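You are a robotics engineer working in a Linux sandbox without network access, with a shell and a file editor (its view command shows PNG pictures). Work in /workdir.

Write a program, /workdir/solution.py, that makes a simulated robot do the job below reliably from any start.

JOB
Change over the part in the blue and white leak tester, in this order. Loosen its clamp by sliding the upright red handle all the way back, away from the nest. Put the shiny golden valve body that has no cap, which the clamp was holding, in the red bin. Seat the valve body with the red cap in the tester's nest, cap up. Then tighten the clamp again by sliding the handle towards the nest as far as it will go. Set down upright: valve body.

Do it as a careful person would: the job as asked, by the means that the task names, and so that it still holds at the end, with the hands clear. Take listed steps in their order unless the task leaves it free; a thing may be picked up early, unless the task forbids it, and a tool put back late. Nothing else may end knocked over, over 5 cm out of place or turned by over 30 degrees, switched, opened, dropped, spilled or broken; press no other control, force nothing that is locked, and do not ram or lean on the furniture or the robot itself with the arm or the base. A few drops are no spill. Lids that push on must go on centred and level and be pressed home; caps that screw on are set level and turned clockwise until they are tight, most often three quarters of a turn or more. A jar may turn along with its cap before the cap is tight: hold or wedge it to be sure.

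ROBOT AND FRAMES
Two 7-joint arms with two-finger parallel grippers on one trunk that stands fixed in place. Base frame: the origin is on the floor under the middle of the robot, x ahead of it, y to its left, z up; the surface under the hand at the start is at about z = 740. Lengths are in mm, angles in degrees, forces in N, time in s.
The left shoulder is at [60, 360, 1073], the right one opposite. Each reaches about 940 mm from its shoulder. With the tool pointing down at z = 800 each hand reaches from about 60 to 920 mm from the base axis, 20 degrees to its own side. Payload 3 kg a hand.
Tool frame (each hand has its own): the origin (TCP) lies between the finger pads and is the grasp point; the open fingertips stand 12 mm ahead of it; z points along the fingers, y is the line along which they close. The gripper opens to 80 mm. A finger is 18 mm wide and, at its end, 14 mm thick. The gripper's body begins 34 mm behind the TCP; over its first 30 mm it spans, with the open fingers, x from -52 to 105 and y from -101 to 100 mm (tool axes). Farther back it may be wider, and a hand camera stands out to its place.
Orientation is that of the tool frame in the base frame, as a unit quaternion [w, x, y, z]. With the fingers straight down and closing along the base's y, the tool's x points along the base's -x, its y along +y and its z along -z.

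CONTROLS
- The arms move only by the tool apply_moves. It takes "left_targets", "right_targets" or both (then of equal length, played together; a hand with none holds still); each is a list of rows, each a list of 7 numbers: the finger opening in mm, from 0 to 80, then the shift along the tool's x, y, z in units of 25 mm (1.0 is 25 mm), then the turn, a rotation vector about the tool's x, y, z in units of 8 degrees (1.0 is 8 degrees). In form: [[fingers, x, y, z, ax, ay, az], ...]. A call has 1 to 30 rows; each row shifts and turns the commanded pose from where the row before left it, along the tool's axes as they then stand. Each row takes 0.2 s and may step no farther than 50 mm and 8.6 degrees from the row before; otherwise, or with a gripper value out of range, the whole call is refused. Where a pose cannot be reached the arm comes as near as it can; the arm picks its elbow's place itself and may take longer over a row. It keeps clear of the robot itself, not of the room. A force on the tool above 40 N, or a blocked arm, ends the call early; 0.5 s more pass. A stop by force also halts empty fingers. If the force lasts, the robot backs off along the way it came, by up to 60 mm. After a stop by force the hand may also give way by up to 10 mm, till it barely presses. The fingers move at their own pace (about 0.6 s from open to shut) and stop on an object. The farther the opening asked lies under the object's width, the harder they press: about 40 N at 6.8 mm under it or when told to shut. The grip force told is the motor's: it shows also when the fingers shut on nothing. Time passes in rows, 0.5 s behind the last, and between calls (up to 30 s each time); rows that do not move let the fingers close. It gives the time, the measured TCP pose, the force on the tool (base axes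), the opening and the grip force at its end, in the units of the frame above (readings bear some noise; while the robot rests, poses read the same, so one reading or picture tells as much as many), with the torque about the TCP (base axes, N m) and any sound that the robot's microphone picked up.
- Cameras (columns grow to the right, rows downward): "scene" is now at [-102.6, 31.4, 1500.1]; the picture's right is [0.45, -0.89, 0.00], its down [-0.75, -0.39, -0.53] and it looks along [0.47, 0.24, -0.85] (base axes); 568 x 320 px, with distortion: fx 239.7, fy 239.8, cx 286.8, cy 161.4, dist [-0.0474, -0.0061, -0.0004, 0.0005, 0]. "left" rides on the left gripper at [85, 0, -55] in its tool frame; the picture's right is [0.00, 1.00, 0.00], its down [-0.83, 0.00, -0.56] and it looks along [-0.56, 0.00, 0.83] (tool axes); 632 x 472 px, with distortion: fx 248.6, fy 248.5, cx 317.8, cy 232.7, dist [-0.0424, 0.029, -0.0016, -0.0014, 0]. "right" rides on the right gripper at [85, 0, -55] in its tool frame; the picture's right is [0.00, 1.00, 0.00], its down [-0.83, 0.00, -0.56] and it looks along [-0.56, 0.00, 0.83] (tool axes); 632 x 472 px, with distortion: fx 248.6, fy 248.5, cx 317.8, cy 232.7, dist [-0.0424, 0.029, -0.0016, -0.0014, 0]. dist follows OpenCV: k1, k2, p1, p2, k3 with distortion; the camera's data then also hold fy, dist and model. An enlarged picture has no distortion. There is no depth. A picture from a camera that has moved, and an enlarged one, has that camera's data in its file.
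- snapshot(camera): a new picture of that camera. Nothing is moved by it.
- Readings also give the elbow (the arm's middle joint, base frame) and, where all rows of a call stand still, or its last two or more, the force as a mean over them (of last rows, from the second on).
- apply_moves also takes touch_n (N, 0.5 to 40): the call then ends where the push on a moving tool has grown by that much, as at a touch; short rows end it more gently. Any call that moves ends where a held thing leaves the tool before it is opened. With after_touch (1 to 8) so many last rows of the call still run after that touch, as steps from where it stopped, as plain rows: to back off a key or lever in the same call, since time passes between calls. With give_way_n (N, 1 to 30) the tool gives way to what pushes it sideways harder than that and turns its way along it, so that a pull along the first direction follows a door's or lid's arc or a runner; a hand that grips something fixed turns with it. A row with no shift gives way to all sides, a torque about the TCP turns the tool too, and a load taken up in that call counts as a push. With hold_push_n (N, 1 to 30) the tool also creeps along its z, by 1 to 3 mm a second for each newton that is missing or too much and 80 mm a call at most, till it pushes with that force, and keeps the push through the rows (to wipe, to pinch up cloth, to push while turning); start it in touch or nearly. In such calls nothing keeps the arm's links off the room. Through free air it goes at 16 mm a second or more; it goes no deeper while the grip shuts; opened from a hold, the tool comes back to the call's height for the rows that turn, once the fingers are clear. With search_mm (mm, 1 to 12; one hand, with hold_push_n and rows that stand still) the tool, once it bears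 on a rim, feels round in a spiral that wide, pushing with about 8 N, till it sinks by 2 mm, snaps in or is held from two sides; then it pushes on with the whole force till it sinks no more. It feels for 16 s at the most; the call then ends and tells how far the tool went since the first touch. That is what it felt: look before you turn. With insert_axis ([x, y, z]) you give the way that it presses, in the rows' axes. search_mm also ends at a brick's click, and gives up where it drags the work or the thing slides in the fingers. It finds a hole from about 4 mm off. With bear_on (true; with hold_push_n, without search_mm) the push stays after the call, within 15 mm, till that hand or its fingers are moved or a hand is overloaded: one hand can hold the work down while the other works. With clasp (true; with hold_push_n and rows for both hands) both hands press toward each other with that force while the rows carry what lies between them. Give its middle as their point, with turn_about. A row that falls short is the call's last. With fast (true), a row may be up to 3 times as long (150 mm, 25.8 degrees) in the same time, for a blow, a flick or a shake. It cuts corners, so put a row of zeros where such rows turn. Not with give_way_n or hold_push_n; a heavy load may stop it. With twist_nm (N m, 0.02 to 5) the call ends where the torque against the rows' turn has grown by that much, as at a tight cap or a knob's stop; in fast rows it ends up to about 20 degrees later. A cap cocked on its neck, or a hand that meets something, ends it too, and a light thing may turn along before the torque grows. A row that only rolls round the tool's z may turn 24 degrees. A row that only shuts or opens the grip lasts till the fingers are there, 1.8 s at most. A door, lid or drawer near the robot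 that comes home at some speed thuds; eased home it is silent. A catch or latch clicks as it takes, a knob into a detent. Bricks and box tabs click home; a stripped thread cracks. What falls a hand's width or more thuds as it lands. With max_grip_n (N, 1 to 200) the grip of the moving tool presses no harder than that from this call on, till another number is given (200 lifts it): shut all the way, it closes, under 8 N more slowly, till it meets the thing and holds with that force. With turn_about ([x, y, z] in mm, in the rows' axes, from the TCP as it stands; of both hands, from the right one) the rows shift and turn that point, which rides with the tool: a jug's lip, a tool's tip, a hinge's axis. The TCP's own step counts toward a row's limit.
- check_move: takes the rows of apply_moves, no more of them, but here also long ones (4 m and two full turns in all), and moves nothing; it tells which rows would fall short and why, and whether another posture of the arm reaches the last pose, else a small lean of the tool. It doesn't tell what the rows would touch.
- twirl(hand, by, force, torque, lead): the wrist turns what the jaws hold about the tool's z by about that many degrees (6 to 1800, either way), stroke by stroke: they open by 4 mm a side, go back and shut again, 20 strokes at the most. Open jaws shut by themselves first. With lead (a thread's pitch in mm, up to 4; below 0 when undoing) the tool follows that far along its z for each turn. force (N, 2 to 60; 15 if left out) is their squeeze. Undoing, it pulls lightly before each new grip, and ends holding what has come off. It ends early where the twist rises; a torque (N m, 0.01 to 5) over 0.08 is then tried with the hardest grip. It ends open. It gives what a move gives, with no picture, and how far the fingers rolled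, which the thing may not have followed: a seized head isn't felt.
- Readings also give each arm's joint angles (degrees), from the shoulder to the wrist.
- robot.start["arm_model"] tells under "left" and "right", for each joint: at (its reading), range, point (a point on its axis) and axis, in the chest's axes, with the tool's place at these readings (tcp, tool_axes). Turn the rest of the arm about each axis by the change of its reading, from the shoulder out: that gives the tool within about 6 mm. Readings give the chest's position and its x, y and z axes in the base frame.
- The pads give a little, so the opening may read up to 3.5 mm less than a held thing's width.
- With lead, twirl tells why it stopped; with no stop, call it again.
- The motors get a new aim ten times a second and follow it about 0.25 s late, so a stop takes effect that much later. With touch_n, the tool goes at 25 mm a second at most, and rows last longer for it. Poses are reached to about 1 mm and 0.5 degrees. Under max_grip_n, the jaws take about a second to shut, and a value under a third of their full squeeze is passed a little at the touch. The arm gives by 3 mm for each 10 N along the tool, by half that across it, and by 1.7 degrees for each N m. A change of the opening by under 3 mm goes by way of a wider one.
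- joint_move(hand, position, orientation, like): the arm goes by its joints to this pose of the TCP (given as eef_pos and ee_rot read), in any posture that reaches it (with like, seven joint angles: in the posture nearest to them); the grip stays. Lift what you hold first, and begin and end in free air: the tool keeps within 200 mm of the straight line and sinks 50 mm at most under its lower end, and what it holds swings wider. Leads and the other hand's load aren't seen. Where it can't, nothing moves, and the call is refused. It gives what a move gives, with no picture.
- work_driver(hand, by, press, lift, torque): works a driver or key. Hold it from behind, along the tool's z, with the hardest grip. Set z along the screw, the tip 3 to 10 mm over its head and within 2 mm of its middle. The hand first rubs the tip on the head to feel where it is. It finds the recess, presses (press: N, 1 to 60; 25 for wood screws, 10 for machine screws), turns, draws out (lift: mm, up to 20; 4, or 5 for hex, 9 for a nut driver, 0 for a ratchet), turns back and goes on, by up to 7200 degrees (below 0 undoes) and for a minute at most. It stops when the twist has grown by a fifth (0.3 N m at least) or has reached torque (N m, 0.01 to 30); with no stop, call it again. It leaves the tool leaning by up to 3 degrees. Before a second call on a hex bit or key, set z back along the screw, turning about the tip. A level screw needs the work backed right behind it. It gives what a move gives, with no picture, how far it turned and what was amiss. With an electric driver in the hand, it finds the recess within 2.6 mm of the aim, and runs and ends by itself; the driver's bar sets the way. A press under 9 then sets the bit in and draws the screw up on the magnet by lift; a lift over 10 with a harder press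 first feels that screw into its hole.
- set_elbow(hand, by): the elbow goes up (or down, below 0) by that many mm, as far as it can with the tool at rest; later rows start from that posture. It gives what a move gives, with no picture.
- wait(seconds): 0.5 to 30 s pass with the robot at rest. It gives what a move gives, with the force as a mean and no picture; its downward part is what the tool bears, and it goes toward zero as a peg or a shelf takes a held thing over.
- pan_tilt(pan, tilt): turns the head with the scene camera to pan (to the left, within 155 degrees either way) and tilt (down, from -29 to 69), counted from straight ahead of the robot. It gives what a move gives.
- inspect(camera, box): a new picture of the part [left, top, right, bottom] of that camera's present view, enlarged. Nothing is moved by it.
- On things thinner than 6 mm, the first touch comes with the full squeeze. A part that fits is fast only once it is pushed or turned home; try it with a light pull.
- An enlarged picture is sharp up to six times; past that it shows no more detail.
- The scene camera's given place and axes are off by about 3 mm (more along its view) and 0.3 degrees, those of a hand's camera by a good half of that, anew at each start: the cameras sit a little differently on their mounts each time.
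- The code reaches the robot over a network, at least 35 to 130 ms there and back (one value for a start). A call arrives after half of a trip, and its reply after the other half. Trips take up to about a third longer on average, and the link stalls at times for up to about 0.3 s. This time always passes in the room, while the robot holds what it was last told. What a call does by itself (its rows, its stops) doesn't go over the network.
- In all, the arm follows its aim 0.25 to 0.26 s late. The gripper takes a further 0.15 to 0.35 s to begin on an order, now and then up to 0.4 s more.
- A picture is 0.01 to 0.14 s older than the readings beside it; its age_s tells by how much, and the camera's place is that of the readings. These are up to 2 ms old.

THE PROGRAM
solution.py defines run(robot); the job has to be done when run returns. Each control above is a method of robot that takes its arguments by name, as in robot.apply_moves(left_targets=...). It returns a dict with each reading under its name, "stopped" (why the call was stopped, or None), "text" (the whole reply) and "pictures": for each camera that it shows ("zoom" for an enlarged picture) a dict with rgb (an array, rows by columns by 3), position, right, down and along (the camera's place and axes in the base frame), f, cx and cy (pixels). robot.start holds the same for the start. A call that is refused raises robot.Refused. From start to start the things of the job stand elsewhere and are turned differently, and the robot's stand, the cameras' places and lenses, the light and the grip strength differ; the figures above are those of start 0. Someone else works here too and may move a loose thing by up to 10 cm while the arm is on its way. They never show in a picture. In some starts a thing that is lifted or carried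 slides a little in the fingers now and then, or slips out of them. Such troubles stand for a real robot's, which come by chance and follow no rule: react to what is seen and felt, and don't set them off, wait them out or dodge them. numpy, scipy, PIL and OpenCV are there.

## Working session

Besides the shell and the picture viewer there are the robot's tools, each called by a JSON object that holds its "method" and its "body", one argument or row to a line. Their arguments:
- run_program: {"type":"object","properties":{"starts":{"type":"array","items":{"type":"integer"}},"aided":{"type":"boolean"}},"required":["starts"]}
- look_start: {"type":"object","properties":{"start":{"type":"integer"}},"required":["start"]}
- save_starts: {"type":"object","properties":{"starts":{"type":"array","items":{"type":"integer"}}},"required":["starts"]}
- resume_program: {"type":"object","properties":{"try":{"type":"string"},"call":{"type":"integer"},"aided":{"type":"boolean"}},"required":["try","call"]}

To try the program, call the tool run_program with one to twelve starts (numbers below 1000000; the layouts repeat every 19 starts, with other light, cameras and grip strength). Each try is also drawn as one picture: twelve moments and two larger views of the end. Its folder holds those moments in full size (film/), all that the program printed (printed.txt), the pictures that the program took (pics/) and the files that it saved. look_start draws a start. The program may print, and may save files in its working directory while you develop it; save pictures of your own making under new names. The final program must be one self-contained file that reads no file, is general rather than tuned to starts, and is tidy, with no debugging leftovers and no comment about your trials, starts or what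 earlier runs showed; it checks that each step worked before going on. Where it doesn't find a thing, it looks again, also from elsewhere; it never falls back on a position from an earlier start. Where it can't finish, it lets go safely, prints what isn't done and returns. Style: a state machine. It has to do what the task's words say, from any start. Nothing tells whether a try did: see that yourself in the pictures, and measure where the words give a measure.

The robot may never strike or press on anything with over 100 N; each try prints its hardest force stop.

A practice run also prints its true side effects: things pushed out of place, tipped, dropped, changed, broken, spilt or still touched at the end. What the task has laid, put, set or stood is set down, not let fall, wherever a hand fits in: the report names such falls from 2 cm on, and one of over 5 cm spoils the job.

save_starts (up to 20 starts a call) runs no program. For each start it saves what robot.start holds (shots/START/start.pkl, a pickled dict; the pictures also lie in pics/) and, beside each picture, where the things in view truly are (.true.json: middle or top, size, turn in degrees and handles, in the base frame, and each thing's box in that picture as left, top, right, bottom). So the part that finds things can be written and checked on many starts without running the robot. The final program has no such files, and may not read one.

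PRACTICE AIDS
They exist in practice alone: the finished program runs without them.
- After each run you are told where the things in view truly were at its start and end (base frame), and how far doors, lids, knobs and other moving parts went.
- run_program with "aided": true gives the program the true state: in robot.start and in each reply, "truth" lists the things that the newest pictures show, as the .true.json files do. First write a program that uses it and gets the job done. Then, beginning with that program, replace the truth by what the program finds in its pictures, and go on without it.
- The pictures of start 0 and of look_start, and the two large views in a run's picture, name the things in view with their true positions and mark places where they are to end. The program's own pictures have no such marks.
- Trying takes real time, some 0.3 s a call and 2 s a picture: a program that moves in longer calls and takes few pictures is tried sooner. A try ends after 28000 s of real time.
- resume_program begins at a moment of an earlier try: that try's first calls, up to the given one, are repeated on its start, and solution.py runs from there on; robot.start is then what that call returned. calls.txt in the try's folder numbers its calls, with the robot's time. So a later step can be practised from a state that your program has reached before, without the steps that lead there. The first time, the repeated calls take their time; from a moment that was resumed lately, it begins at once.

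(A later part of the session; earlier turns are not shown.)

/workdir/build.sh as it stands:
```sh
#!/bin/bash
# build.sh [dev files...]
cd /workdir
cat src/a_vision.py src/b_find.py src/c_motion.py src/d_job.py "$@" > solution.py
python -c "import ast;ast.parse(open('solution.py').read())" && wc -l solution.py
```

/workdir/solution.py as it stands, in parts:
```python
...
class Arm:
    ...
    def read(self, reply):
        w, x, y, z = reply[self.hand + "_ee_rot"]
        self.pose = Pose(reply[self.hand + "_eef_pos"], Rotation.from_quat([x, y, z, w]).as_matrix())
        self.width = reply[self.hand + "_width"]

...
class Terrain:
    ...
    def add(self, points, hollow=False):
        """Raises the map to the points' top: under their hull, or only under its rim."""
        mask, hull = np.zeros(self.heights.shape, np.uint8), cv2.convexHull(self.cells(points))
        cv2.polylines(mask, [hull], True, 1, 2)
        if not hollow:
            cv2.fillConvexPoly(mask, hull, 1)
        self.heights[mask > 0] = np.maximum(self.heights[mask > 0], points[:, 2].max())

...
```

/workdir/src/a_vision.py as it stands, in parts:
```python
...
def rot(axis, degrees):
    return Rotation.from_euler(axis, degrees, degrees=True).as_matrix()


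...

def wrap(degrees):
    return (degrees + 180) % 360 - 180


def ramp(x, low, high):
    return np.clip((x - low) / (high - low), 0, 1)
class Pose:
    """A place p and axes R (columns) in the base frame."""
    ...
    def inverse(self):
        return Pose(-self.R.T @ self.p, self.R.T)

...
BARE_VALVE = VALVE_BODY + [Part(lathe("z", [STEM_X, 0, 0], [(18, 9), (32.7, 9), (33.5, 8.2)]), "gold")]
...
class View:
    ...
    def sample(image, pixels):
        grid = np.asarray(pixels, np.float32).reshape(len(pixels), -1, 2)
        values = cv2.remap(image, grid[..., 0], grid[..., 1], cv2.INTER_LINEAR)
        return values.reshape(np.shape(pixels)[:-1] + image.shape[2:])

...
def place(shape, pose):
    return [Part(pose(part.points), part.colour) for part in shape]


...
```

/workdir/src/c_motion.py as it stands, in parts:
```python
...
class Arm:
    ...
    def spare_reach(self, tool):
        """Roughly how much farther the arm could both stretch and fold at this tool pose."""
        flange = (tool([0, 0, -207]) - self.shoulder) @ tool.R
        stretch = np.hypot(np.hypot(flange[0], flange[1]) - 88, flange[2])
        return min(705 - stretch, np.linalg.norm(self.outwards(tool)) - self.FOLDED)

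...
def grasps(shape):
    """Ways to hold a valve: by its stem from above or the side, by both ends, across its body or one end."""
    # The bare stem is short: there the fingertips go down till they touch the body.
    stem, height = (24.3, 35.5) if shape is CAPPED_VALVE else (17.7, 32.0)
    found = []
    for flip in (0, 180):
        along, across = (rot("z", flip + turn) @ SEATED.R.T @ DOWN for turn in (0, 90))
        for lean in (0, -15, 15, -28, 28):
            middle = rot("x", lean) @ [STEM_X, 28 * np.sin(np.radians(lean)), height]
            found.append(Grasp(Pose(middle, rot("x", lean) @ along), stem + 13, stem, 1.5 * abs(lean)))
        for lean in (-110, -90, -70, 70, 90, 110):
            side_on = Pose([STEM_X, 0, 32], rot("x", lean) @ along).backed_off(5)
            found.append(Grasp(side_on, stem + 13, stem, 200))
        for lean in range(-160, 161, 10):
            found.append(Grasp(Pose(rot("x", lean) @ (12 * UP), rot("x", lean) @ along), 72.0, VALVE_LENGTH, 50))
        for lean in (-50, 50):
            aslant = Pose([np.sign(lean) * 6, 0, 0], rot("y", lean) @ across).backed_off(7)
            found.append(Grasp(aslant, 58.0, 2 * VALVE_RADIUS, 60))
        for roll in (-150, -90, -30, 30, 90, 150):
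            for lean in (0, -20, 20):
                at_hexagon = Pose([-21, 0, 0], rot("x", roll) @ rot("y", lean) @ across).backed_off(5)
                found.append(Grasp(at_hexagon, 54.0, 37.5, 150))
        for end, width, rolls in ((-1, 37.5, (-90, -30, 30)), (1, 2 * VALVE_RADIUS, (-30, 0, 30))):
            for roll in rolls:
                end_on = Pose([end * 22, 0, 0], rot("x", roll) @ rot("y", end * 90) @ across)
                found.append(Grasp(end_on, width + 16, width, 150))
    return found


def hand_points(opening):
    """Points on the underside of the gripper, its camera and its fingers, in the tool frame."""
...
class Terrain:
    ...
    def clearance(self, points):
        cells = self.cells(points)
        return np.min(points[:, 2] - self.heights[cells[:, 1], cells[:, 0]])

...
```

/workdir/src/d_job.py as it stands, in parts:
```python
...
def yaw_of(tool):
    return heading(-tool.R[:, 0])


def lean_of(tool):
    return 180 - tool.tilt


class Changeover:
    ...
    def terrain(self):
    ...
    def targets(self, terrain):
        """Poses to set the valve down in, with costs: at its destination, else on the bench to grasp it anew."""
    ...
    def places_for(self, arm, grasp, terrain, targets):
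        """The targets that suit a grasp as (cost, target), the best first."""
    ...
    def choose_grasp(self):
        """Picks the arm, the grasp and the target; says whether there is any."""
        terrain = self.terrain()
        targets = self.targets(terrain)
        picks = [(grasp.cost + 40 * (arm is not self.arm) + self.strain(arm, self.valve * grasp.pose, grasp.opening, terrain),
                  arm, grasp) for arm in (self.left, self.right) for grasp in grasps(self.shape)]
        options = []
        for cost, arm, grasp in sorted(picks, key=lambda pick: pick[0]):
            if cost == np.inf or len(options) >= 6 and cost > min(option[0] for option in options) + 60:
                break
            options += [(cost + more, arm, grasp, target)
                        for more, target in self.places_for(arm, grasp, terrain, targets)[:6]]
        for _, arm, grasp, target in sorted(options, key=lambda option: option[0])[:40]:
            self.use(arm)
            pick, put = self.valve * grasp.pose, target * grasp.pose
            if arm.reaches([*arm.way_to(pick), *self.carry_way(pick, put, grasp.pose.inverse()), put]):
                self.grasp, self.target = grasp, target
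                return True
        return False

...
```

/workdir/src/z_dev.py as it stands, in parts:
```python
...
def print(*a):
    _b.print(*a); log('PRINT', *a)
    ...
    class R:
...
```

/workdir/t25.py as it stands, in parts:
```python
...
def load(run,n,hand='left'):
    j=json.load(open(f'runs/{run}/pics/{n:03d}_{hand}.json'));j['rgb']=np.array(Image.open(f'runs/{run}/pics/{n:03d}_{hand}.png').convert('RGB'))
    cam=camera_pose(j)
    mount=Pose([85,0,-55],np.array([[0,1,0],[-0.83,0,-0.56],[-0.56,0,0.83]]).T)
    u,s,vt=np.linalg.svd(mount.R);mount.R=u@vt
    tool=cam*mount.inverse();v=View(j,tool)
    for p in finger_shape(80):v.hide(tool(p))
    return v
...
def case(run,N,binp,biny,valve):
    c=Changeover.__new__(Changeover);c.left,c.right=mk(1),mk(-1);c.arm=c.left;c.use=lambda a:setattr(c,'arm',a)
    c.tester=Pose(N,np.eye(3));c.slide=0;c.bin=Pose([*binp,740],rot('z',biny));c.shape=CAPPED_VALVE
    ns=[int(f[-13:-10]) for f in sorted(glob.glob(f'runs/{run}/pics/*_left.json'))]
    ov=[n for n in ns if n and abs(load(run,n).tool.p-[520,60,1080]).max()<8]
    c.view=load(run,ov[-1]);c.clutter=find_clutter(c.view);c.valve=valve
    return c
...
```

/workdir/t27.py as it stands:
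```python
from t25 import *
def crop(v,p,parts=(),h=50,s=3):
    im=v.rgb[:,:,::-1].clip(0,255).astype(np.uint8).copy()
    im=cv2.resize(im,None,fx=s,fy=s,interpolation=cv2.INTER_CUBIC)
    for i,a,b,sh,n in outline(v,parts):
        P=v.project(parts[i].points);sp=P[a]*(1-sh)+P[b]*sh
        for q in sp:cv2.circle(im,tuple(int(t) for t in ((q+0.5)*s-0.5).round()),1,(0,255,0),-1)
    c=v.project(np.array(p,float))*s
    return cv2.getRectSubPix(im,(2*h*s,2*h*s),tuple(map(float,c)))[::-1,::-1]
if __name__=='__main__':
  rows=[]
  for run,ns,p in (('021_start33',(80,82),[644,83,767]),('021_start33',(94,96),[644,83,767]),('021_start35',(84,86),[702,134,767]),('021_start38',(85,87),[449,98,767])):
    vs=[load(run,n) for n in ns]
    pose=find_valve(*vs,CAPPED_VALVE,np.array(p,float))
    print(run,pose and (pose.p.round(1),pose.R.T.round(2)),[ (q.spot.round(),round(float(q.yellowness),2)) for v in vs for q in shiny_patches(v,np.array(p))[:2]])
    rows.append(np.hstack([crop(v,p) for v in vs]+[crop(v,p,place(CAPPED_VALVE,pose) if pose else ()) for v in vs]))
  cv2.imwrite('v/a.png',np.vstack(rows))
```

```bash
cd /workdir && grep "chose\|EXAM\|PRINT" runs/023_start22/log.txt | cut -c1-200 | sed -n 5,12p; echo; grep "chose\|EXAM\|PRINT\|fit_valve" runs/023_start40/log.txt | cut -c1-200 | sed -n 4,24p; python - <<'EOF'
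from t25 import *
run='023_start40'
ns=[int(f[-13:-10]) for f in sorted(glob.glob(f'runs/{run}/pics/*_left.json'))]
print([(n,tuple(int(t) for t in load(run,n).tool.p)) for n in ns if 40<n<75])
EOF
```

```text
  73.2     chose True left 37.30 pick yaw -0 lean 0 target ([740.1  84.4 789.5] yaw -90.2 tilt 0.0) put yaw -0 lean 0
  88.2 PRINT INJECTED DROP capped [722.  81. 877.]
  88.2 PRINT CARRY: the held thing left the tool
  95.8     EXAMINED ([745.   78.1 790.4] yaw -89.6 tilt 84.5) true [[752.00, 79.00, 791.00], -88.00, 83]
 100.2     chose False left
 100.2 PRINT PLAN: there is no room to grasp the valve body
 105.7     EXAMINED ([745.5  78.1 789.6] yaw -89.2 tilt 81.9) true [[752.00, 79.00, 791.00], -88.00, 83]
 110.2     chose False left

  33.4     chose True left 30.70 pick yaw -0 lean 15 target ([345.8 -50.2 764.8] yaw -90.1 tilt 0.0) put yaw -0 lean 15
  51.1 PRINT INJECTED DROP bare [492.  37. 878.]
  51.1 PRINT CARRY: the held thing left the tool
  58.3     EXAMINED None true [[434.00, 38.00, 760.00], -94.00, 105]
  60.6     fit_valve 1 capped [([415.8  55.4 764.3] yaw 56.7 tilt 55.3), 0.39]
  60.6     fit_valve 1 bare [([427.7  47.4 762.9] yaw -42.1 tilt 33.9), 0.46]
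  65.6     fit_valve 2 capped [([410.   73.3 768.4] yaw 177.3 tilt 53.9), 0.29]
  65.6     fit_valve 2 bare [([424.9  56.2 767.9] yaw -36.6 tilt 112.9), 0.31]
  65.6     EXAMINED None true [[434.00, 38.00, 760.00], -94.00, 105]
  68.6     fit_valve 1 capped [([414.3  50.4 762.2] yaw -44.9 tilt 101.2), 0.43]
  68.6     fit_valve 1 bare [([427.   51.1 765.7] yaw 173.6 tilt 110.7), 0.47]
  68.6     fit_valve 1 capped [([ 513.8 -390.8  769.1] yaw 22.5 tilt 117.7), 0.38]
  68.6     fit_valve 1 bare [([ 514.  -389.9  769.5] yaw 10.5 tilt 113.8), 0.40]
  73.9     fit_valve 2 capped [([414.7  62.2 752.2] yaw 145.9 tilt 18.8), 0.29]
  73.9     fit_valve 2 bare [([419.7  50.9 769.5] yaw -48.9 tilt 30.9), 0.32]
  73.9     EXAMINED None true [[434.00, 38.00, 760.00], -94.00, 105]
  82.8     EXAMINED None true [[434.00, 38.00, 760.00], -94.00, 105]
  88.2     fit_valve 1 capped [([428.1  59.7 766.5] yaw 85.5 tilt 63.9), 0.44]
  88.2     fit_valve 1 bare [([424.4  49.9 772.9] yaw -48.3 tilt 66.9), 0.47]
  93.4     fit_valve 2 capped [([424.2  44.2 767.4] yaw -55.6 tilt 55.6), 0.33]
  93.4     fit_valve 2 bare [([420.9  50.2 765.3] yaw -50.3 tilt 20.6), 0.32]
[(48, (412, 42, 931)), (50, (541, 43, 933)), (52, (519, 57, 1082)), (55, (341, 58, 932)), (57, (471, 57, 932)), (60, (410, -107, 1082)), (62, (338, 56, 933)), (65, (469, 56, 933))]
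```

```bash
cd /workdir && sed -i 's/for lean in (-110, -90, -70, 70, 90, 110):/for lean in (*range(-110, -60, 10), *range(70, 120, 10)):/' src/c_motion.py && cat > t30.py <<'EOF'
from t25 import *
c=case('023_start22',[740.1,84.4,768.7],[607,-76],37,Pose([745.3,78.1,790],rot('z',-89.5)@rot('x',-83)))
print(c.valve.R[:,2].round(2),c.choose_grasp())
t=c.terrain();tg=c.targets(t)
for g in grasps(c.shape):
    tool=c.valve*g.pose
    if lean_of(tool)<=52 and abs(yaw_of(tool))<100 and g.width<30:print('    ',g.width,'yaw %.0f lean %.0f reach %.0f clear %.0f'%(yaw_of(tool),lean_of(tool),c.left.spare_reach(tool),t.clearance(tool(hand_points(g.opening)))),len(c.places_for(c.left,g,t,tg)))
EOF
python t30.py; for w in nest bin bench; do python t24.py 60 $w | cut -c1-400; done
cat > t31.py <<'EOF'
from t27 import *
run='023_start39'
ns=[int(f[-13:-10]) for f in sorted(glob.glob(f'runs/{run}/pics/*_left.json'))]
c=[(n,load(run,n)) for n in ns]
c=[(n,v) for n,v in c if abs(v.tool.p[1]-238)<15 and abs(v.tool.p[2]-930)<8]
print([(n,v.tool.p.round()) for n,v in c])
true=Pose([412.5,240,760.8],rot('z',-90)@rot('x',-115))
cv2.imwrite('v/a.png',np.vstack([np.hstack([crop(v,[415,238,760],parts,h=40,s=3) for n,v in c[:6]]) for parts in ((),place(BARE_VALVE,true))]))
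EOF
python t31.py
```

```text
[0.99 0.01 0.12] False
     24.3 yaw 0 lean 13 reach -28 clear -113 21
     24.3 yaw 0 lean 3 reach 7 clear -61 20
     24.3 yaw 0 lean 7 reach 39 clear -53 20
     24.3 yaw 0 lean 17 reach 66 clear -44 20
     24.3 yaw 0 lean 27 reach 88 clear -10 21
nest 41 / 60 18s
[((False, ''), 19), ((True, '17/59 17/0'), 10), ((True, '17/0'), 9), ((True, '24/59 24/0'), 9), ((True, '24/0 24/0'), 6), ((True, '24/0'), 5), ((True, '17/59 54/0 17/0'), 1), ((True, '24/59 54/0 24/0'), 1)]
[([0, 0, 21], -90, -120, []), ([0, -1, 21], -90, 120, []), ([0, -5, 21], -90, 120, []), ([0, 1, 21], -90, -60, []), ([0, 0, 21], -90, 120, []), ([0, -5, 21], -90, 120, []), ([0, -9, 21], -90, -120, []), ([0, -8, 21], -90, -120, [])]
bin 22 / 60 8s
[((False, ''), 38), ((True, '17/0'), 15), ((True, '17/59 17/0'), 6), ((True, '17/59 54/0 17/0'), 1)]
[([-101, -184, -3], -76, -60, []), ([-132, -238, -3], -102, 112, []), ([-469, -243, -3], -110, -37, []), ([-284, -254, -3], -63, 37, []), ([-158, -200, -3], -98, 60, []), ([-189, -203, -3], -109, -60, []), ([-381, -211, -3], -58, 37, []), ([-229, -225, -3], -93, -112, [])]
bench 43 / 50 19s
[((True, '17/0'), 9), ((False, ''), 7), ((True, '24/0 24/0'), 6), ((True, '54/59 17/0'), 6), ((True, '24/0'), 6), ((True, '54/106 54/59 24/0'), 5), ((True, '54/0 17/0'), 3), ((True, '54/59 24/0 24/0'), 2)]
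[([-315, -132, -7], -63, 37, []), ([-116, -69, -7], -46, -112, []), ([-268, -47, -7], -163, 112, []), ([-306, -157, -7], -59, 112, []), ([-92, -128, -7], -108, -37, []), ([-224, -95, -7], -87, -60, []), ([-286, -3, -7], -140, 112, [])]
[(155, array([340., 236., 931.])), (157, array([469., 238., 933.]))]
```

View /workdir/v/a.png

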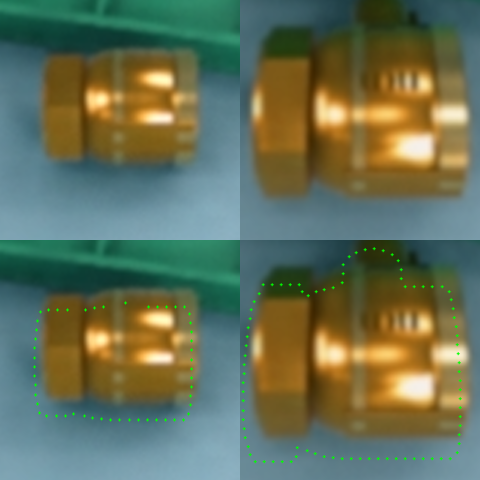

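```bash
cd /workdir && ./build.sh && awk 'length>120{print FILENAME": "FNR": "length": "$0}' src/[a-d]_*.py; python -m pyflakes solution.py 2>&1 | head; python - <<'EOF'
import ast,re
s=open('/workdir/solution.py').read();t=ast.parse(s)
names=set()
for n in ast.walk(t):
    if isinstance(n,(ast.FunctionDef,ast.ClassDef)):names.add(n.name)
    if isinstance(n,ast.Name) and isinstance(n.ctx,ast.Store):names.add(n.id)
    if isinstance(n,ast.Attribute) and isinstance(n.ctx,ast.Store):names.add(n.attr)
print([n for n in names if len(re.findall(r'\b'+n+r'\b',s))<2])
EOF
grep -n "#" solution.py | grep -v "\-\-\-\-" | cut -c1-170
```

```text
1112 solution.py
src/b_find.py: 48: 121:     return view.sample(view.free, np.c_[np.interp(steps, run, closed[:, 0]), np.interp(steps, run, closed[:, 1])]).mean()
src/d_job.py: 259: 126:         picks = [(grasp.cost + 40 * (arm is not self.arm) + self.strain(arm, self.valve * grasp.pose, grasp.opening, terrain),
src/d_job.py: 384: 121:         places = self.places_for(self.arm, self.grasp._replace(pose=self.held.inverse()), terrain, self.targets(terrain))
python3.13: No module named pyflakes
['wrap', '__mul__', '__call__']
15:DOWN = np.diag([-1.0, 1.0, -1.0])  # fingers down, closing along y, camera nearest the robot
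83:# A shape is a list of convex parts. A part without a colour only hides others.
104:# Valve frame: origin in the middle of the bore, x from the hexagon to the flange, z up the stem.
113:# Bin frame: origin in the middle of its foot.
125:# Tester frame: origin in the middle of the nest's floor, x towards the cabinet, y the way the clamp shuts.
160:REACHES = (10, 7, 5, 4, 3, 3)  # how far a fit looks for edges in each of its rounds, in pixels
186:        # The gripper's white housing along the picture's lower edge gives the colour cast.
283:    # The edge lies where the picture is half way from the inner to the outer colour.
345:SHINY = 0.48  # polished brass is yellower than this, cast blanks are not
346:RESTING_ROLLS = (0, 37, 60, 112)  # turns about the bore at which a valve lies still
471:    FOLDED = 300  # the least distance of the wrist from the shoulder
593:Grasp = namedtuple("Grasp", "pose opening width cost")  # pose: the tool in the valve's frame
598:    # The bare stem is short: there the fingertips go down till they touch the body.
705:CARRY_HEIGHT = BENCH + BIN_HEIGHT + 43  # of the valve's middle
706:PATIENCE = 20  # how often a state may run for one valve; a run that ends in trouble counts four times
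707:CLAMP_OPEN, CLAMP_TIGHT = 1.2, 31.2  # the travel with the handle right back, and with the seals on the valve
727:        self.shape = BARE_VALVE  # the valve being dealt with
728:        self.valve = None  # its pose when last seen
730:        self.held = None  # its pose in the tool frame while the hand has it
731:        self.misses = 0  # how often it has touched down too soon
735:        # For each state: what it does, and where to go on after trouble.
861:        # A valve that stood level keeps its tilt in the fingers until it slides; the picture tells it less well.
905:            # A valve that stands on end can best be laid down once its stem points at the robot.grep: warning: stray \ before -
grep: warning: stray \ before -
grep: warning: stray \ before -
```

```bash
cd /workdir && python - <<'EOF'
def sub(p,a,b):
    s=open(p).read();assert s.count(a)==1,(p,a);open(p,'w').write(s.replace(a,b))
sub('src/a_vision.py','''def wrap(degrees):
    return (degrees + 180) % 360 - 180


''','')
sub('src/b_find.py','''    return view.sample(view.free, np.c_[np.interp(steps, run, closed[:, 0]), np.interp(steps, run, closed[:, 1])]).mean()
''','''    spots = np.c_[np.interp(steps, run, closed[:, 0]), np.interp(steps, run, closed[:, 1])]
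    return view.sample(view.free, spots).mean()
''')
sub('src/d_job.py','''        picks = [(grasp.cost + 40 * (arm is not self.arm) + self.strain(arm, self.valve * grasp.pose, grasp.opening, terrain),
                  arm, grasp) for arm in (self.left, self.right) for grasp in grasps(self.shape)]
        options = []
''','''        picks, options = [], []
        for arm in (self.left, self.right):
            for grasp in grasps(self.shape):
                strain = self.strain(arm, self.valve * grasp.pose, grasp.opening, terrain)
                picks.append((grasp.cost + strain + 40 * (arm is not self.arm), arm, grasp))
''')
sub('src/d_job.py','''        terrain = self.terrain()
        places = self.places_for(self.arm, self.grasp._replace(pose=self.held.inverse()), terrain, self.targets(terrain))
''','''        terrain, grasp = self.terrain(), self.grasp._replace(pose=self.held.inverse())
        places = self.places_for(self.arm, grasp, terrain, self.targets(terrain))
''')
EOF
./build.sh && awk 'length>120' solution.py; python t24.py 20 bench | head -1; cp solution.py v/cand1.py
```

```text
1111 solution.py
bench 13 / 15 5s
```

{"method": "run_program", "body": {
  "starts": [47,48,49,50,51,52,53,54,55,56,57,58]
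}}

```text
start 47: the program ran to its end; ended at 124 s after 83 calls; force stops 0; side effects: none; picture: runs/024_start47/film.png
truly, at the start (base frame, mm): tester clamp middle [740.0, 95.0, 811.0], slid to 27.0 (shut 0.0, open 35.0); cracked valve body middle [740.0, 185.0, 795.0], turned -90.0 degrees; scrap bin middle [364.0, -79.0, 770.0], turned -115.0 degrees; capped valve body middle [400.0, 130.0, 767.0], turned -90.0 degrees; leak tester nest top [740.0, 185.0, 768.0], turned -90.0 degrees; press lever middle [812.0, -190.0, 1095.0], turned to -0.0 degrees (shut 0.0, open 100.0); press ram middle [800.0, -140.0, 966.0], slid to 0.0 (shut 0.0, open 42.0); marking punch middle [800.0, -140.0, 867.0], slid to -0.0 (shut 0.0, open 5.0); air valve lever middle [850.0, 174.0, 924.0], turned to 0.0 degrees (shut 0.0, open 90.0); rework bin middle [530.0, -200.0, 770.0], turned -88.0 degrees; finished parts tray middle [555.0, 250.0, 750.0], turned -90.0 degrees; test button middle [850.0, 80.0, 897.0], slid to -0.0 (shut 0.0, open 4.0); brass valve blank middle [595.0, 450.0, 771.0], turned -88.0 degrees; red dust cap middle [400.0, 124.0, 791.0], turned -90.0 degrees; deburring brush middle [870.0, -380.0, 883.0], turned to 0.0 degrees (shut 0.0, open 360.0); brush switch middle [747.0, -380.0, 780.0], turned to -30.0 degrees (shut -30.0, open 30.0)
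truly, at the end (base frame, mm): tester clamp middle [740.0, 100.0, 811.0], slid to 32.5 (shut 0.0, open 35.0); cracked valve body middle [363.0, -81.0, 771.0], turned -89.0 degrees; scrap bin middle [364.0, -79.0, 770.0], turned -115.0 degrees; capped valve body middle [739.0, 188.0, 795.0], turned -90.0 degrees; leak tester nest top [740.0, 185.0, 768.0], turned -90.0 degrees; red dust cap middle [739.0, 182.0, 819.0], turned -90.0 degrees; air valve lever middle [850.0, 174.0, 924.0], turned to 0.0 degrees (shut 0.0, open 90.0); test button middle [850.0, 80.0, 897.0], slid to -0.0 (shut 0.0, open 4.0); finished parts tray middle [555.0, 250.0, 750.0], turned -90.0 degrees; small spray bottle trigger middle [295.0, -620.0, 920.0], turned to -0.0 degrees (shut 0.0, open 20.0); press ram middle [800.0, -140.0, 966.0], slid to 0.0 (shut 0.0, open 42.0); marking punch middle [800.0, -140.0, 867.0], slid to -0.0 (shut 0.0, open 5.0); small spray bottle middle [300.0, -590.0, 852.0], turned 80.0 degrees; thread plug gauge middle [890.0, 350.0, 753.0], turned -82.0 degrees; brass valve blank middle [595.0, 450.0, 771.0], turned -88.0 degrees; bench scale tare button middle [739.0, 475.0, 759.0], slid to -0.0 (shut 0.0, open 2.0)
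truly, parts that move: tester clamp slides from 0 (shut) to 35 (open) mm: 27 at the start, -0 to 32.5 on the way, 32.5 at the end; press lever turns from 0 (shut) to 100 (open) degrees: -0 at the start, -0 to -0 on the way, -0 at the end; press ram slides from 0 (shut) to 42 (open) mm: 0 at the start, 0 to 0 on the way, 0 at the end; marking punch slides from 0 (shut) to 5 (open) mm: -0 at the start, -0 to -0 on the way, -0 at the end; air valve lever turns from 0 (shut) to 90 (open) degrees: 0 at the start, 0 to 0 on the way, 0 at the end; test button slides from 0 (shut) to 4 (open) mm: -0 at the start, -0 to -0 on the way, -0 at the end; deburring brush turns from 0 (shut) to 360 (open) degrees: 0 at the start, 0 to 0 on the way, 0 at the end; brush switch turns from -30 (shut) to 30 (open) degrees: -30 at the start, -30 to -30 on the way, -30 at the end
The changeover is done.

start 48: the program ran to its end; ended at 119 s after 83 calls; force stops 0; side effects: none; picture: runs/024_start48/film.png
truly, at the start (base frame, mm): tester clamp middle [740.0, 95.0, 811.0], slid to 27.0 (shut 0.0, open 35.0); cracked valve body middle [740.0, 185.0, 795.0], turned -90.0 degrees; scrap bin middle [500.0, -23.0, 770.0], turned 97.0 degrees; capped valve body middle [400.0, 130.0, 767.0], turned -90.0 degrees; leak tester nest top [740.0, 185.0, 768.0], turned -90.0 degrees; press lever middle [812.0, -190.0, 1095.0], turned to -0.0 degrees (shut 0.0, open 100.0); finished parts tray middle [555.0, 250.0, 750.0], turned -90.0 degrees; press ram middle [800.0, -140.0, 966.0], slid to 0.0 (shut 0.0, open 42.0); red dust cap middle [400.0, 124.0, 791.0], turned -90.0 degrees; rework bin middle [530.0, -200.0, 770.0], turned -88.0 degrees; brass valve blank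 middle [595.0, 450.0, 771.0], turned -88.0 degrees; air valve lever middle [850.0, 174.0, 924.0], turned to 0.0 degrees (shut 0.0, open 90.0); marking punch middle [800.0, -140.0, 867.0], slid to -0.0 (shut 0.0, open 5.0); brass valve blank middle [525.0, 520.0, 771.0], turned -96.0 degrees; blank tray middle [560.0, 520.0, 750.0], turned -90.0 degrees; test button middle [850.0, 80.0, 897.0], slid to -0.0 (shut 0.0, open 4.0)
truly, at the end (base frame, mm): tester clamp middle [740.0, 100.0, 811.0], slid to 32.5 (shut 0.0, open 35.0); cracked valve body middle [500.0, -23.0, 771.0], turned -89.0 degrees; scrap bin middle [500.0, -23.0, 770.0], turned 97.0 degrees; capped valve body middle [738.0, 188.0, 795.0], turned -90.0 degrees; leak tester nest top [740.0, 185.0, 768.0], turned -90.0 degrees; red dust cap middle [738.0, 182.0, 819.0], turned -90.0 degrees; air valve lever middle [850.0, 174.0, 924.0], turned to 0.0 degrees (shut 0.0, open 90.0); test button middle [850.0, 80.0, 897.0], slid to -0.0 (shut 0.0, open 4.0); finished parts tray middle [555.0, 250.0, 750.0], turned -90.0 degrees; small spray bottle trigger middle [295.0, -620.0, 920.0], turned to -0.0 degrees (shut 0.0, open 20.0); press ram middle [800.0, -140.0, 966.0], slid to 0.0 (shut 0.0, open 42.0); marking punch middle [800.0, -140.0, 867.0], slid to -0.0 (shut 0.0, open 5.0); small spray bottle middle [300.0, -590.0, 852.0], turned 80.0 degrees; thread plug gauge middle [890.0, 350.0, 753.0], turned -82.0 degrees; brass valve blank middle [595.0, 450.0, 771.0], turned -88.0 degrees; bench scale tare button middle [739.0, 475.0, 759.0], slid to -0.0 (shut 0.0, open 2.0)
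truly, parts that move: tester clamp slides from 0 (shut) to 35 (open) mm: 27 at the start, -0 to 32.5 on the way, 32.5 at the end; press lever turns from 0 (shut) to 100 (open) degrees: -0 at the start, -0 to -0 on the way, -0 at the end; press ram slides from 0 (shut) to 42 (open) mm: 0 at the start, 0 to 0 on the way, 0 at the end; air valve lever turns from 0 (shut) to 90 (open) degrees: 0 at the start, 0 to 0 on the way, 0 at the end; marking punch slides from 0 (shut) to 5 (open) mm: -0 at the start, -0 to -0 on the way, -0 at the end; test button slides from 0 (shut) to 4 (open) mm: -0 at the start, -0 to -0 on the way, -0 at the end; small spray bottle trigger turns from 0 (shut) to 20 (open) degrees: -0 at the start, -0 to -0 on the way, -0 at the end; bench scale tare button slides from 0 (shut) to 2 (open) mm: -0 at the start, -0 to -0 on the way, -0 at the end
The changeover is done.

start 49: the program ran to its end; ended at 129 s after 87 calls; force stops 0; side effects: none; picture: runs/024_start49/film.png
truly, at the start (base frame, mm): tester clamp middle [740.0, -5.0, 811.0], slid to 27.0 (shut 0.0, open 35.0); cracked valve body middle [740.0, 85.0, 795.0], turned -90.0 degrees; scrap bin middle [637.0, -143.0, 770.0], turned -90.0 degrees; capped valve body middle [400.0, 30.0, 767.0], turned -90.0 degrees; leak tester nest top [740.0, 85.0, 768.0], turned -90.0 degrees; press ram middle [800.0, -240.0, 966.0], slid to 0.0 (shut 0.0, open 42.0); press lever middle [812.0, -290.0, 1095.0], turned to -0.0 degrees (shut 0.0, open 100.0); marking punch middle [800.0, -240.0, 867.0], slid to -0.0 (shut 0.0, open 5.0); brass valve blank middle [595.0, 350.0, 771.0], turned -88.0 degrees; rework bin middle [530.0, -300.0, 770.0], turned -88.0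 degrees; finished parts tray middle [555.0, 150.0, 750.0], turned -90.0 degrees; brass valve blank middle [525.0, 420.0, 771.0], turned -96.0 degrees; red dust cap middle [400.0, 24.0, 791.0], turned -90.0 degrees; blank tray middle [560.0, 420.0, 750.0], turned -90.0 degrees; deburring brush middle [870.0, -480.0, 883.0], turned to 0.0 degrees (shut 0.0, open 360.0); brush switch middle [747.0, -480.0, 780.0], turned to -30.0 degrees (shut -30.0, open 30.0)
truly, at the end (base frame, mm): tester clamp middle [740.0, 0.0, 811.0], slid to 32.5 (shut 0.0, open 35.0); cracked valve body middle [634.0, -144.0, 771.0], turned -90.0 degrees; scrap bin middle [637.0, -143.0, 770.0], turned -90.0 degrees; capped valve body middle [739.0, 88.0, 795.0], turned -90.0 degrees; leak tester nest top [740.0, 85.0, 768.0], turned -90.0 degrees; red dust cap middle [739.0, 82.0, 819.0], turned -90.0 degrees; air valve lever middle [850.0, 74.0, 924.0], turned to 0.0 degrees (shut 0.0, open 90.0); test button middle [850.0, -20.0, 897.0], slid to -0.0 (shut 0.0, open 4.0); finished parts tray middle [555.0, 150.0, 750.0], turned -90.0 degrees; press ram middle [800.0, -240.0, 966.0], slid to 0.0 (shut 0.0, open 42.0); marking punch middle [800.0, -240.0, 867.0], slid to -0.0 (shut 0.0, open 5.0); small spray bottle trigger middle [295.0, -720.0, 920.0], turned to -0.0 degrees (shut 0.0, open 20.0); thread plug gauge middle [890.0, 250.0, 753.0], turned -82.0 degrees; brass valve blank middle [595.0, 350.0, 771.0], turned -88.0 degrees; small spray bottle middle [300.0, -690.0, 852.0], turned 80.0 degrees; press lever middle [812.0, -290.0, 1095.0], turned to -0.0 degrees (shut 0.0, open 100.0)
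truly, parts that move: tester clamp slides from 0 (shut) to 35 (open) mm: 27 at the start, -0 to 32.5 on the way, 32.5 at the end; press ram slides from 0 (shut) to 42 (open) mm: 0 at the start, 0 to 0 on the way, 0 at the end; press lever turns from 0 (shut) to 100 (open) degrees: -0 at the start, -0 to -0 on the way, -0 at the end; marking punch slides from 0 (shut) to 5 (open) mm: -0 at the start, -0 to -0 on the way, -0 at the end; deburring brush turns from 0 (shut) to 360 (open) degrees: 0 at the start, 0 to 0 on the way, 0 at the end; brush switch turns from -30 (shut) to 30 (open) degrees: -30 at the start, -30 to -30 on the way, -30 at the end; bench scale tare button slides from 0 (shut) to 2 (open) mm: -0 at the start, -0 to -0 on the way, -0 at the end; air valve lever turns from 0 (shut) to 90 (open) degrees: 0 at the start, 0 to 0 on the way, 0 at the end
The changeover is done.

start 50: the program ran to its end; ended at 130 s after 88 calls; force stops 1, the hardest at 40 N; side effects: none; picture: runs/024_start50/film.png
truly, at the start (base frame, mm): tester clamp middle [740.0, -5.0, 811.0], slid to 27.0 (shut 0.0, open 35.0); cracked valve body middle [740.0, 85.0, 795.0], turned -90.0 degrees; scrap bin middle [316.0, -217.0, 770.0], turned 101.0 degrees; capped valve body middle [400.0, 30.0, 767.0], turned -90.0 degrees; leak tester nest top [740.0, 85.0, 768.0], turned -90.0 degrees; finished parts tray middle [555.0, 150.0, 750.0], turned -90.0 degrees; red dust cap middle [400.0, 24.0, 791.0], turned -90.0 degrees; rework bin middle [530.0, -300.0, 770.0], turned -88.0 degrees; press ram middle [800.0, -240.0, 966.0], slid to 0.0 (shut 0.0, open 42.0); press lever middle [812.0, -290.0, 1095.0], turned to -0.0 degrees (shut 0.0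, open 100.0); brass valve blank middle [595.0, 350.0, 771.0], turned -88.0 degrees; brass valve blank middle [525.0, 420.0, 771.0], turned -96.0 degrees; marking punch middle [800.0, -240.0, 867.0], slid to -0.0 (shut 0.0, open 5.0); blank tray middle [560.0, 420.0, 750.0], turned -90.0 degrees; sponge middle [530.0, -480.0, 756.0]; air valve lever middle [850.0, 74.0, 924.0], turned to 0.0 degrees (shut 0.0, open 90.0)
truly, at the end (base frame, mm): tester clamp middle [740.0, 0.0, 811.0], slid to 32.5 (shut 0.0, open 35.0); cracked valve body middle [317.0, -216.0, 771.0], turned -88.0 degrees; scrap bin middle [316.0, -218.0, 770.0], turned 101.0 degrees; capped valve body middle [741.0, 88.0, 795.0], turned -90.0 degrees; leak tester nest top [740.0, 85.0, 768.0], turned -90.0 degrees; red dust cap middle [741.0, 82.0, 819.0], turned -90.0 degrees; air valve lever middle [850.0, 74.0, 924.0], turned to 0.0 degrees (shut 0.0, open 90.0); test button middle [850.0, -20.0, 897.0], slid to -0.0 (shut 0.0, open 4.0); finished parts tray middle [555.0, 150.0, 750.0], turned -90.0 degrees; press ram middle [800.0, -240.0, 966.0], slid to 0.0 (shut 0.0, open 42.0); marking punch middle [800.0, -240.0, 867.0], slid to -0.0 (shut 0.0, open 5.0); small spray bottle trigger middle [295.0, -720.0, 920.0], turned to -0.0 degrees (shut 0.0, open 20.0); thread plug gauge middle [890.0, 250.0, 753.0], turned -82.0 degrees; brass valve blank middle [595.0, 350.0, 771.0], turned -88.0 degrees; small spray bottle middle [300.0, -690.0, 852.0], turned 80.0 degrees; bench scale tare button middle [739.0, 375.0, 759.0], slid to -0.0 (shut 0.0, open 2.0)
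truly, parts that move: tester clamp slides from 0 (shut) to 35 (open) mm: 27 at the start, -0 to 32.5 on the way, 32.5 at the end; press ram slides from 0 (shut) to 42 (open) mm: 0 at the start, 0 to 0 on the way, 0 at the end; press lever turns from 0 (shut) to 100 (open) degrees: -0 at the start, -0 to -0 on the way, -0 at the end; marking punch slides from 0 (shut) to 5 (open) mm: -0 at the start, -0 to -0 on the way, -0 at the end; air valve lever turns from 0 (shut) to 90 (open) degrees: 0 at the start, 0 to 0 on the way, 0 at the end; small spray bottle trigger turns from 0 (shut) to 20 (open) degrees: -0 at the start, -0 to -0 on the way, -0 at the end; test button slides from 0 (shut) to 4 (open) mm: -0 at the start, -0 to -0 on the way, -0 at the end; bench scale tare button slides from 0 (shut) to 2 (open) mm: -0 at the start, -0 to -0 on the way, -0 at the end
TIGHTEN: stopped in row 18 (left hand): the force on the tool passed its limit at 40 N (the readings are from after the stop); the commanded pose is now the measured one
The changeover is done.

start 51: the program ran to its end; ended at 125 s after 91 calls; force stops 0; side effects: none; picture: runs/024_start51/film.png
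truly, at the start (base frame, mm): tester clamp middle [740.0, -5.0, 811.0], slid to 27.0 (shut 0.0, open 35.0); cracked valve body middle [740.0, 85.0, 795.0], turned -90.0 degrees; scrap bin middle [300.0, -119.0, 770.0], turned -160.0 degrees; capped valve body middle [400.0, 30.0, 767.0], turned -90.0 degrees; leak tester nest top [740.0, 85.0, 768.0], turned -90.0 degrees; press lever middle [812.0, -290.0, 1095.0], turned to -0.0 degrees (shut 0.0, open 100.0); press ram middle [800.0, -240.0, 966.0], slid to 0.0 (shut 0.0, open 42.0); marking punch middle [800.0, -240.0, 867.0], slid to -0.0 (shut 0.0, open 5.0); rework bin middle [530.0, -300.0, 770.0], turned -88.0 degrees; finished parts tray middle [555.0, 150.0, 750.0], turned -90.0 degrees; air valve lever middle [850.0, 74.0, 924.0], turned to 0.0 degrees (shut 0.0, open 90.0); red dust cap middle [400.0, 24.0, 791.0], turned -90.0 degrees; brass valve blank middle [595.0, 350.0, 771.0], turned -88.0 degrees; sponge middle [530.0, -480.0, 756.0]; brush switch middle [747.0, -480.0, 780.0], turned to -30.0 degrees (shut -30.0, open 30.0); deburring brush middle [870.0, -480.0, 883.0], turned to 0.0 degrees (shut 0.0, open 360.0)
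truly, at the end (base frame, mm): tester clamp middle [740.0, 0.0, 811.0], slid to 32.5 (shut 0.0, open 35.0); cracked valve body middle [301.0, -119.0, 771.0], turned -89.0 degrees; scrap bin middle [300.0, -119.0, 770.0], turned -160.0 degrees; capped valve body middle [740.0, 88.0, 795.0], turned -90.0 degrees; leak tester nest top [740.0, 85.0, 768.0], turned -90.0 degrees; red dust cap middle [740.0, 82.0, 819.0], turned -90.0 degrees; air valve lever middle [850.0, 74.0, 924.0], turned to 0.0 degrees (shut 0.0, open 90.0); test button middle [850.0, -20.0, 897.0], slid to -0.0 (shut 0.0, open 4.0); finished parts tray middle [555.0, 150.0, 750.0], turned -90.0 degrees; press ram middle [800.0, -240.0, 966.0], slid to 0.0 (shut 0.0, open 42.0); marking punch middle [800.0, -240.0, 867.0], slid to -0.0 (shut 0.0, open 5.0); small spray bottle trigger middle [295.0, -720.0, 920.0], turned to -0.0 degrees (shut 0.0, open 20.0); thread plug gauge middle [890.0, 250.0, 753.0], turned -82.0 degrees; brass valve blank middle [595.0, 350.0, 771.0], turned -88.0 degrees; small spray bottle middle [300.0, -690.0, 852.0], turned 80.0 degrees; bench scale tare button middle [739.0, 375.0, 759.0], slid to -0.0 (shut 0.0, open 2.0)
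truly, parts that move: tester clamp slides from 0 (shut) to 35 (open) mm: 27 at the start, -0 to 32.5 on the way, 32.5 at the end; press lever turns from 0 (shut) to 100 (open) degrees: -0 at the start, -0 to -0 on the way, -0 at the end; press ram slides from 0 (shut) to 42 (open) mm: 0 at the start, 0 to 0 on the way, 0 at the end; marking punch slides from 0 (shut) to 5 (open) mm: -0 at the start, -0 to -0 on the way, -0 at the end; air valve lever turns from 0 (shut) to 90 (open) degrees: 0 at the start, 0 to 0 on the way, 0 at the end; brush switch turns from -30 (shut) to 30 (open) degrees: -30 at the start, -30 to -30 on the way, -30 at the end; deburring brush turns from 0 (shut) to 360 (open) degrees: 0 at the start, 0 to 0 on the way, 0 at the end; bench scale tare button slides from 0 (shut) to 2 (open) mm: -0 at the start, -0 to -0 on the way, -0 at the end
The changeover is done.

start 52: the program ran to its end; ended at 147 s after 103 calls; force stops 0; side effects: none; picture: runs/024_start52/film.png
truly, at the start (base frame, mm): tester clamp middle [740.0, 45.0, 811.0], slid to 27.0 (shut 0.0, open 35.0); cracked valve body middle [740.0, 135.0, 795.0], turned -90.0 degrees; scrap bin middle [524.0, -37.0, 770.0], turned 9.0 degrees; capped valve body middle [400.0, 80.0, 767.0], turned -90.0 degrees; leak tester nest top [740.0, 135.0, 768.0], turned -90.0 degrees; press lever middle [812.0, -240.0, 1095.0], turned to -0.0 degrees (shut 0.0, open 100.0); press ram middle [800.0, -190.0, 966.0], slid to 0.0 (shut 0.0, open 42.0); marking punch middle [800.0, -190.0, 867.0], slid to -0.0 (shut 0.0, open 5.0); rework bin middle [530.0, -250.0, 770.0], turned -88.0 degrees; deburring brush middle [870.0, -430.0, 883.0], turned to 0.0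 degrees (shut 0.0, open 360.0); brush switch middle [747.0, -430.0, 780.0], turned to -30.0 degrees (shut -30.0, open 30.0); finished parts tray middle [555.0, 200.0, 750.0], turned -90.0 degrees; brass valve blank middle [595.0, 400.0, 771.0], turned -88.0 degrees; sponge middle [530.0, -430.0, 756.0]; red dust cap middle [400.0, 74.0, 791.0], turned -90.0 degrees; brass valve blank middle [525.0, 470.0, 771.0], turned -96.0 degrees
truly, at the end (base frame, mm): tester clamp middle [740.0, 50.0, 811.0], slid to 32.5 (shut 0.0, open 35.0); cracked valve body middle [556.0, -37.0, 765.0], turned -79.0 degrees; scrap bin middle [527.0, -37.0, 770.0], turned 9.0 degrees; capped valve body middle [740.0, 138.0, 795.0], turned -90.0 degrees; leak tester nest top [740.0, 135.0, 768.0], turned -90.0 degrees; red dust cap middle [740.0, 132.0, 819.0], turned -90.0 degrees; air valve lever middle [850.0, 124.0, 924.0], turned to 0.0 degrees (shut 0.0, open 90.0); test button middle [850.0, 30.0, 897.0], slid to -0.0 (shut 0.0, open 4.0); finished parts tray middle [555.0, 200.0, 750.0], turned -90.0 degrees; small spray bottle trigger middle [295.0, -670.0, 920.0], turned to -0.0 degrees (shut 0.0, open 20.0); press ram middle [800.0, -190.0, 966.0], slid to 0.0 (shut 0.0, open 42.0); marking punch middle [800.0, -190.0, 867.0], slid to -0.0 (shut 0.0, open 5.0); thread plug gauge middle [890.0, 300.0, 753.0], turned -82.0 degrees; small spray bottle middle [300.0, -640.0, 852.0], turned 80.0 degrees; brass valve blank middle [595.0, 400.0, 771.0], turned -88.0 degrees; press lever middle [812.0, -240.0, 1095.0], turned to -0.0 degrees (shut 0.0, open 100.0)
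truly, parts that move: tester clamp slides from 0 (shut) to 35 (open) mm: 27 at the start, -0 to 32.5 on the way, 32.5 at the end; press lever turns from 0 (shut) to 100 (open) degrees: -0 at the start, -0 to -0 on the way, -0 at the end; press ram slides from 0 (shut) to 42 (open) mm: 0 at the start, 0 to 0 on the way, 0 at the end; marking punch slides from 0 (shut) to 5 (open) mm: -0 at the start, -0 to -0 on the way, -0 at the end; deburring brush turns from 0 (shut) to 360 (open) degrees: 0 at the start, 0 to 0 on the way, 0 at the end; brush switch turns from -30 (shut) to 30 (open) degrees: -30 at the start, -30 to -30 on the way, -30 at the end; air valve lever turns from 0 (shut) to 90 (open) degrees: 0 at the start, 0 to 0 on the way, 0 at the end; test button slides from 0 (shut) to 4 (open) mm: -0 at the start, -0 to -0 on the way, -0 at the end
GRASP: the fingers missed the valve body
The old valve body lies in the red bin, where the hand has no room to stand it upright.
Not done: put the old valve body in the red bin

start 53: the program ran to its end; ended at 127 s after 87 calls; force stops 0; side effects: none; picture: runs/024_start53/film.png
truly, at the start (base frame, mm): tester clamp middle [740.0, 95.0, 811.0], slid to 27.0 (shut 0.0, open 35.0); cracked valve body middle [740.0, 185.0, 795.0], turned -90.0 degrees; scrap bin middle [326.0, -8.0, 770.0], turned 99.0 degrees; capped valve body middle [400.0, 130.0, 767.0], turned -90.0 degrees; leak tester nest top [740.0, 185.0, 768.0], turned -90.0 degrees; press ram middle [800.0, -140.0, 966.0], slid to 0.0 (shut 0.0, open 42.0); press lever middle [812.0, -190.0, 1095.0], turned to -0.0 degrees (shut 0.0, open 100.0); marking punch middle [800.0, -140.0, 867.0], slid to -0.0 (shut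 0.0, open 5.0); rework bin middle [530.0, -200.0, 770.0], turned -88.0 degrees; brass valve blank middle [595.0, 450.0, 771.0], turned -88.0 degrees; finished parts tray middle [555.0, 250.0, 750.0], turned -90.0 degrees; brass valve blank middle [525.0, 520.0, 771.0], turned -96.0 degrees; blank tray middle [560.0, 520.0, 750.0], turned -90.0 degrees; test button middle [850.0, 80.0, 897.0], slid to -0.0 (shut 0.0, open 4.0); deburring brush middle [870.0, -380.0, 883.0], turned to 0.0 degrees (shut 0.0, open 360.0); brush switch middle [747.0, -380.0, 780.0], turned to -30.0 degrees (shut -30.0, open 30.0)
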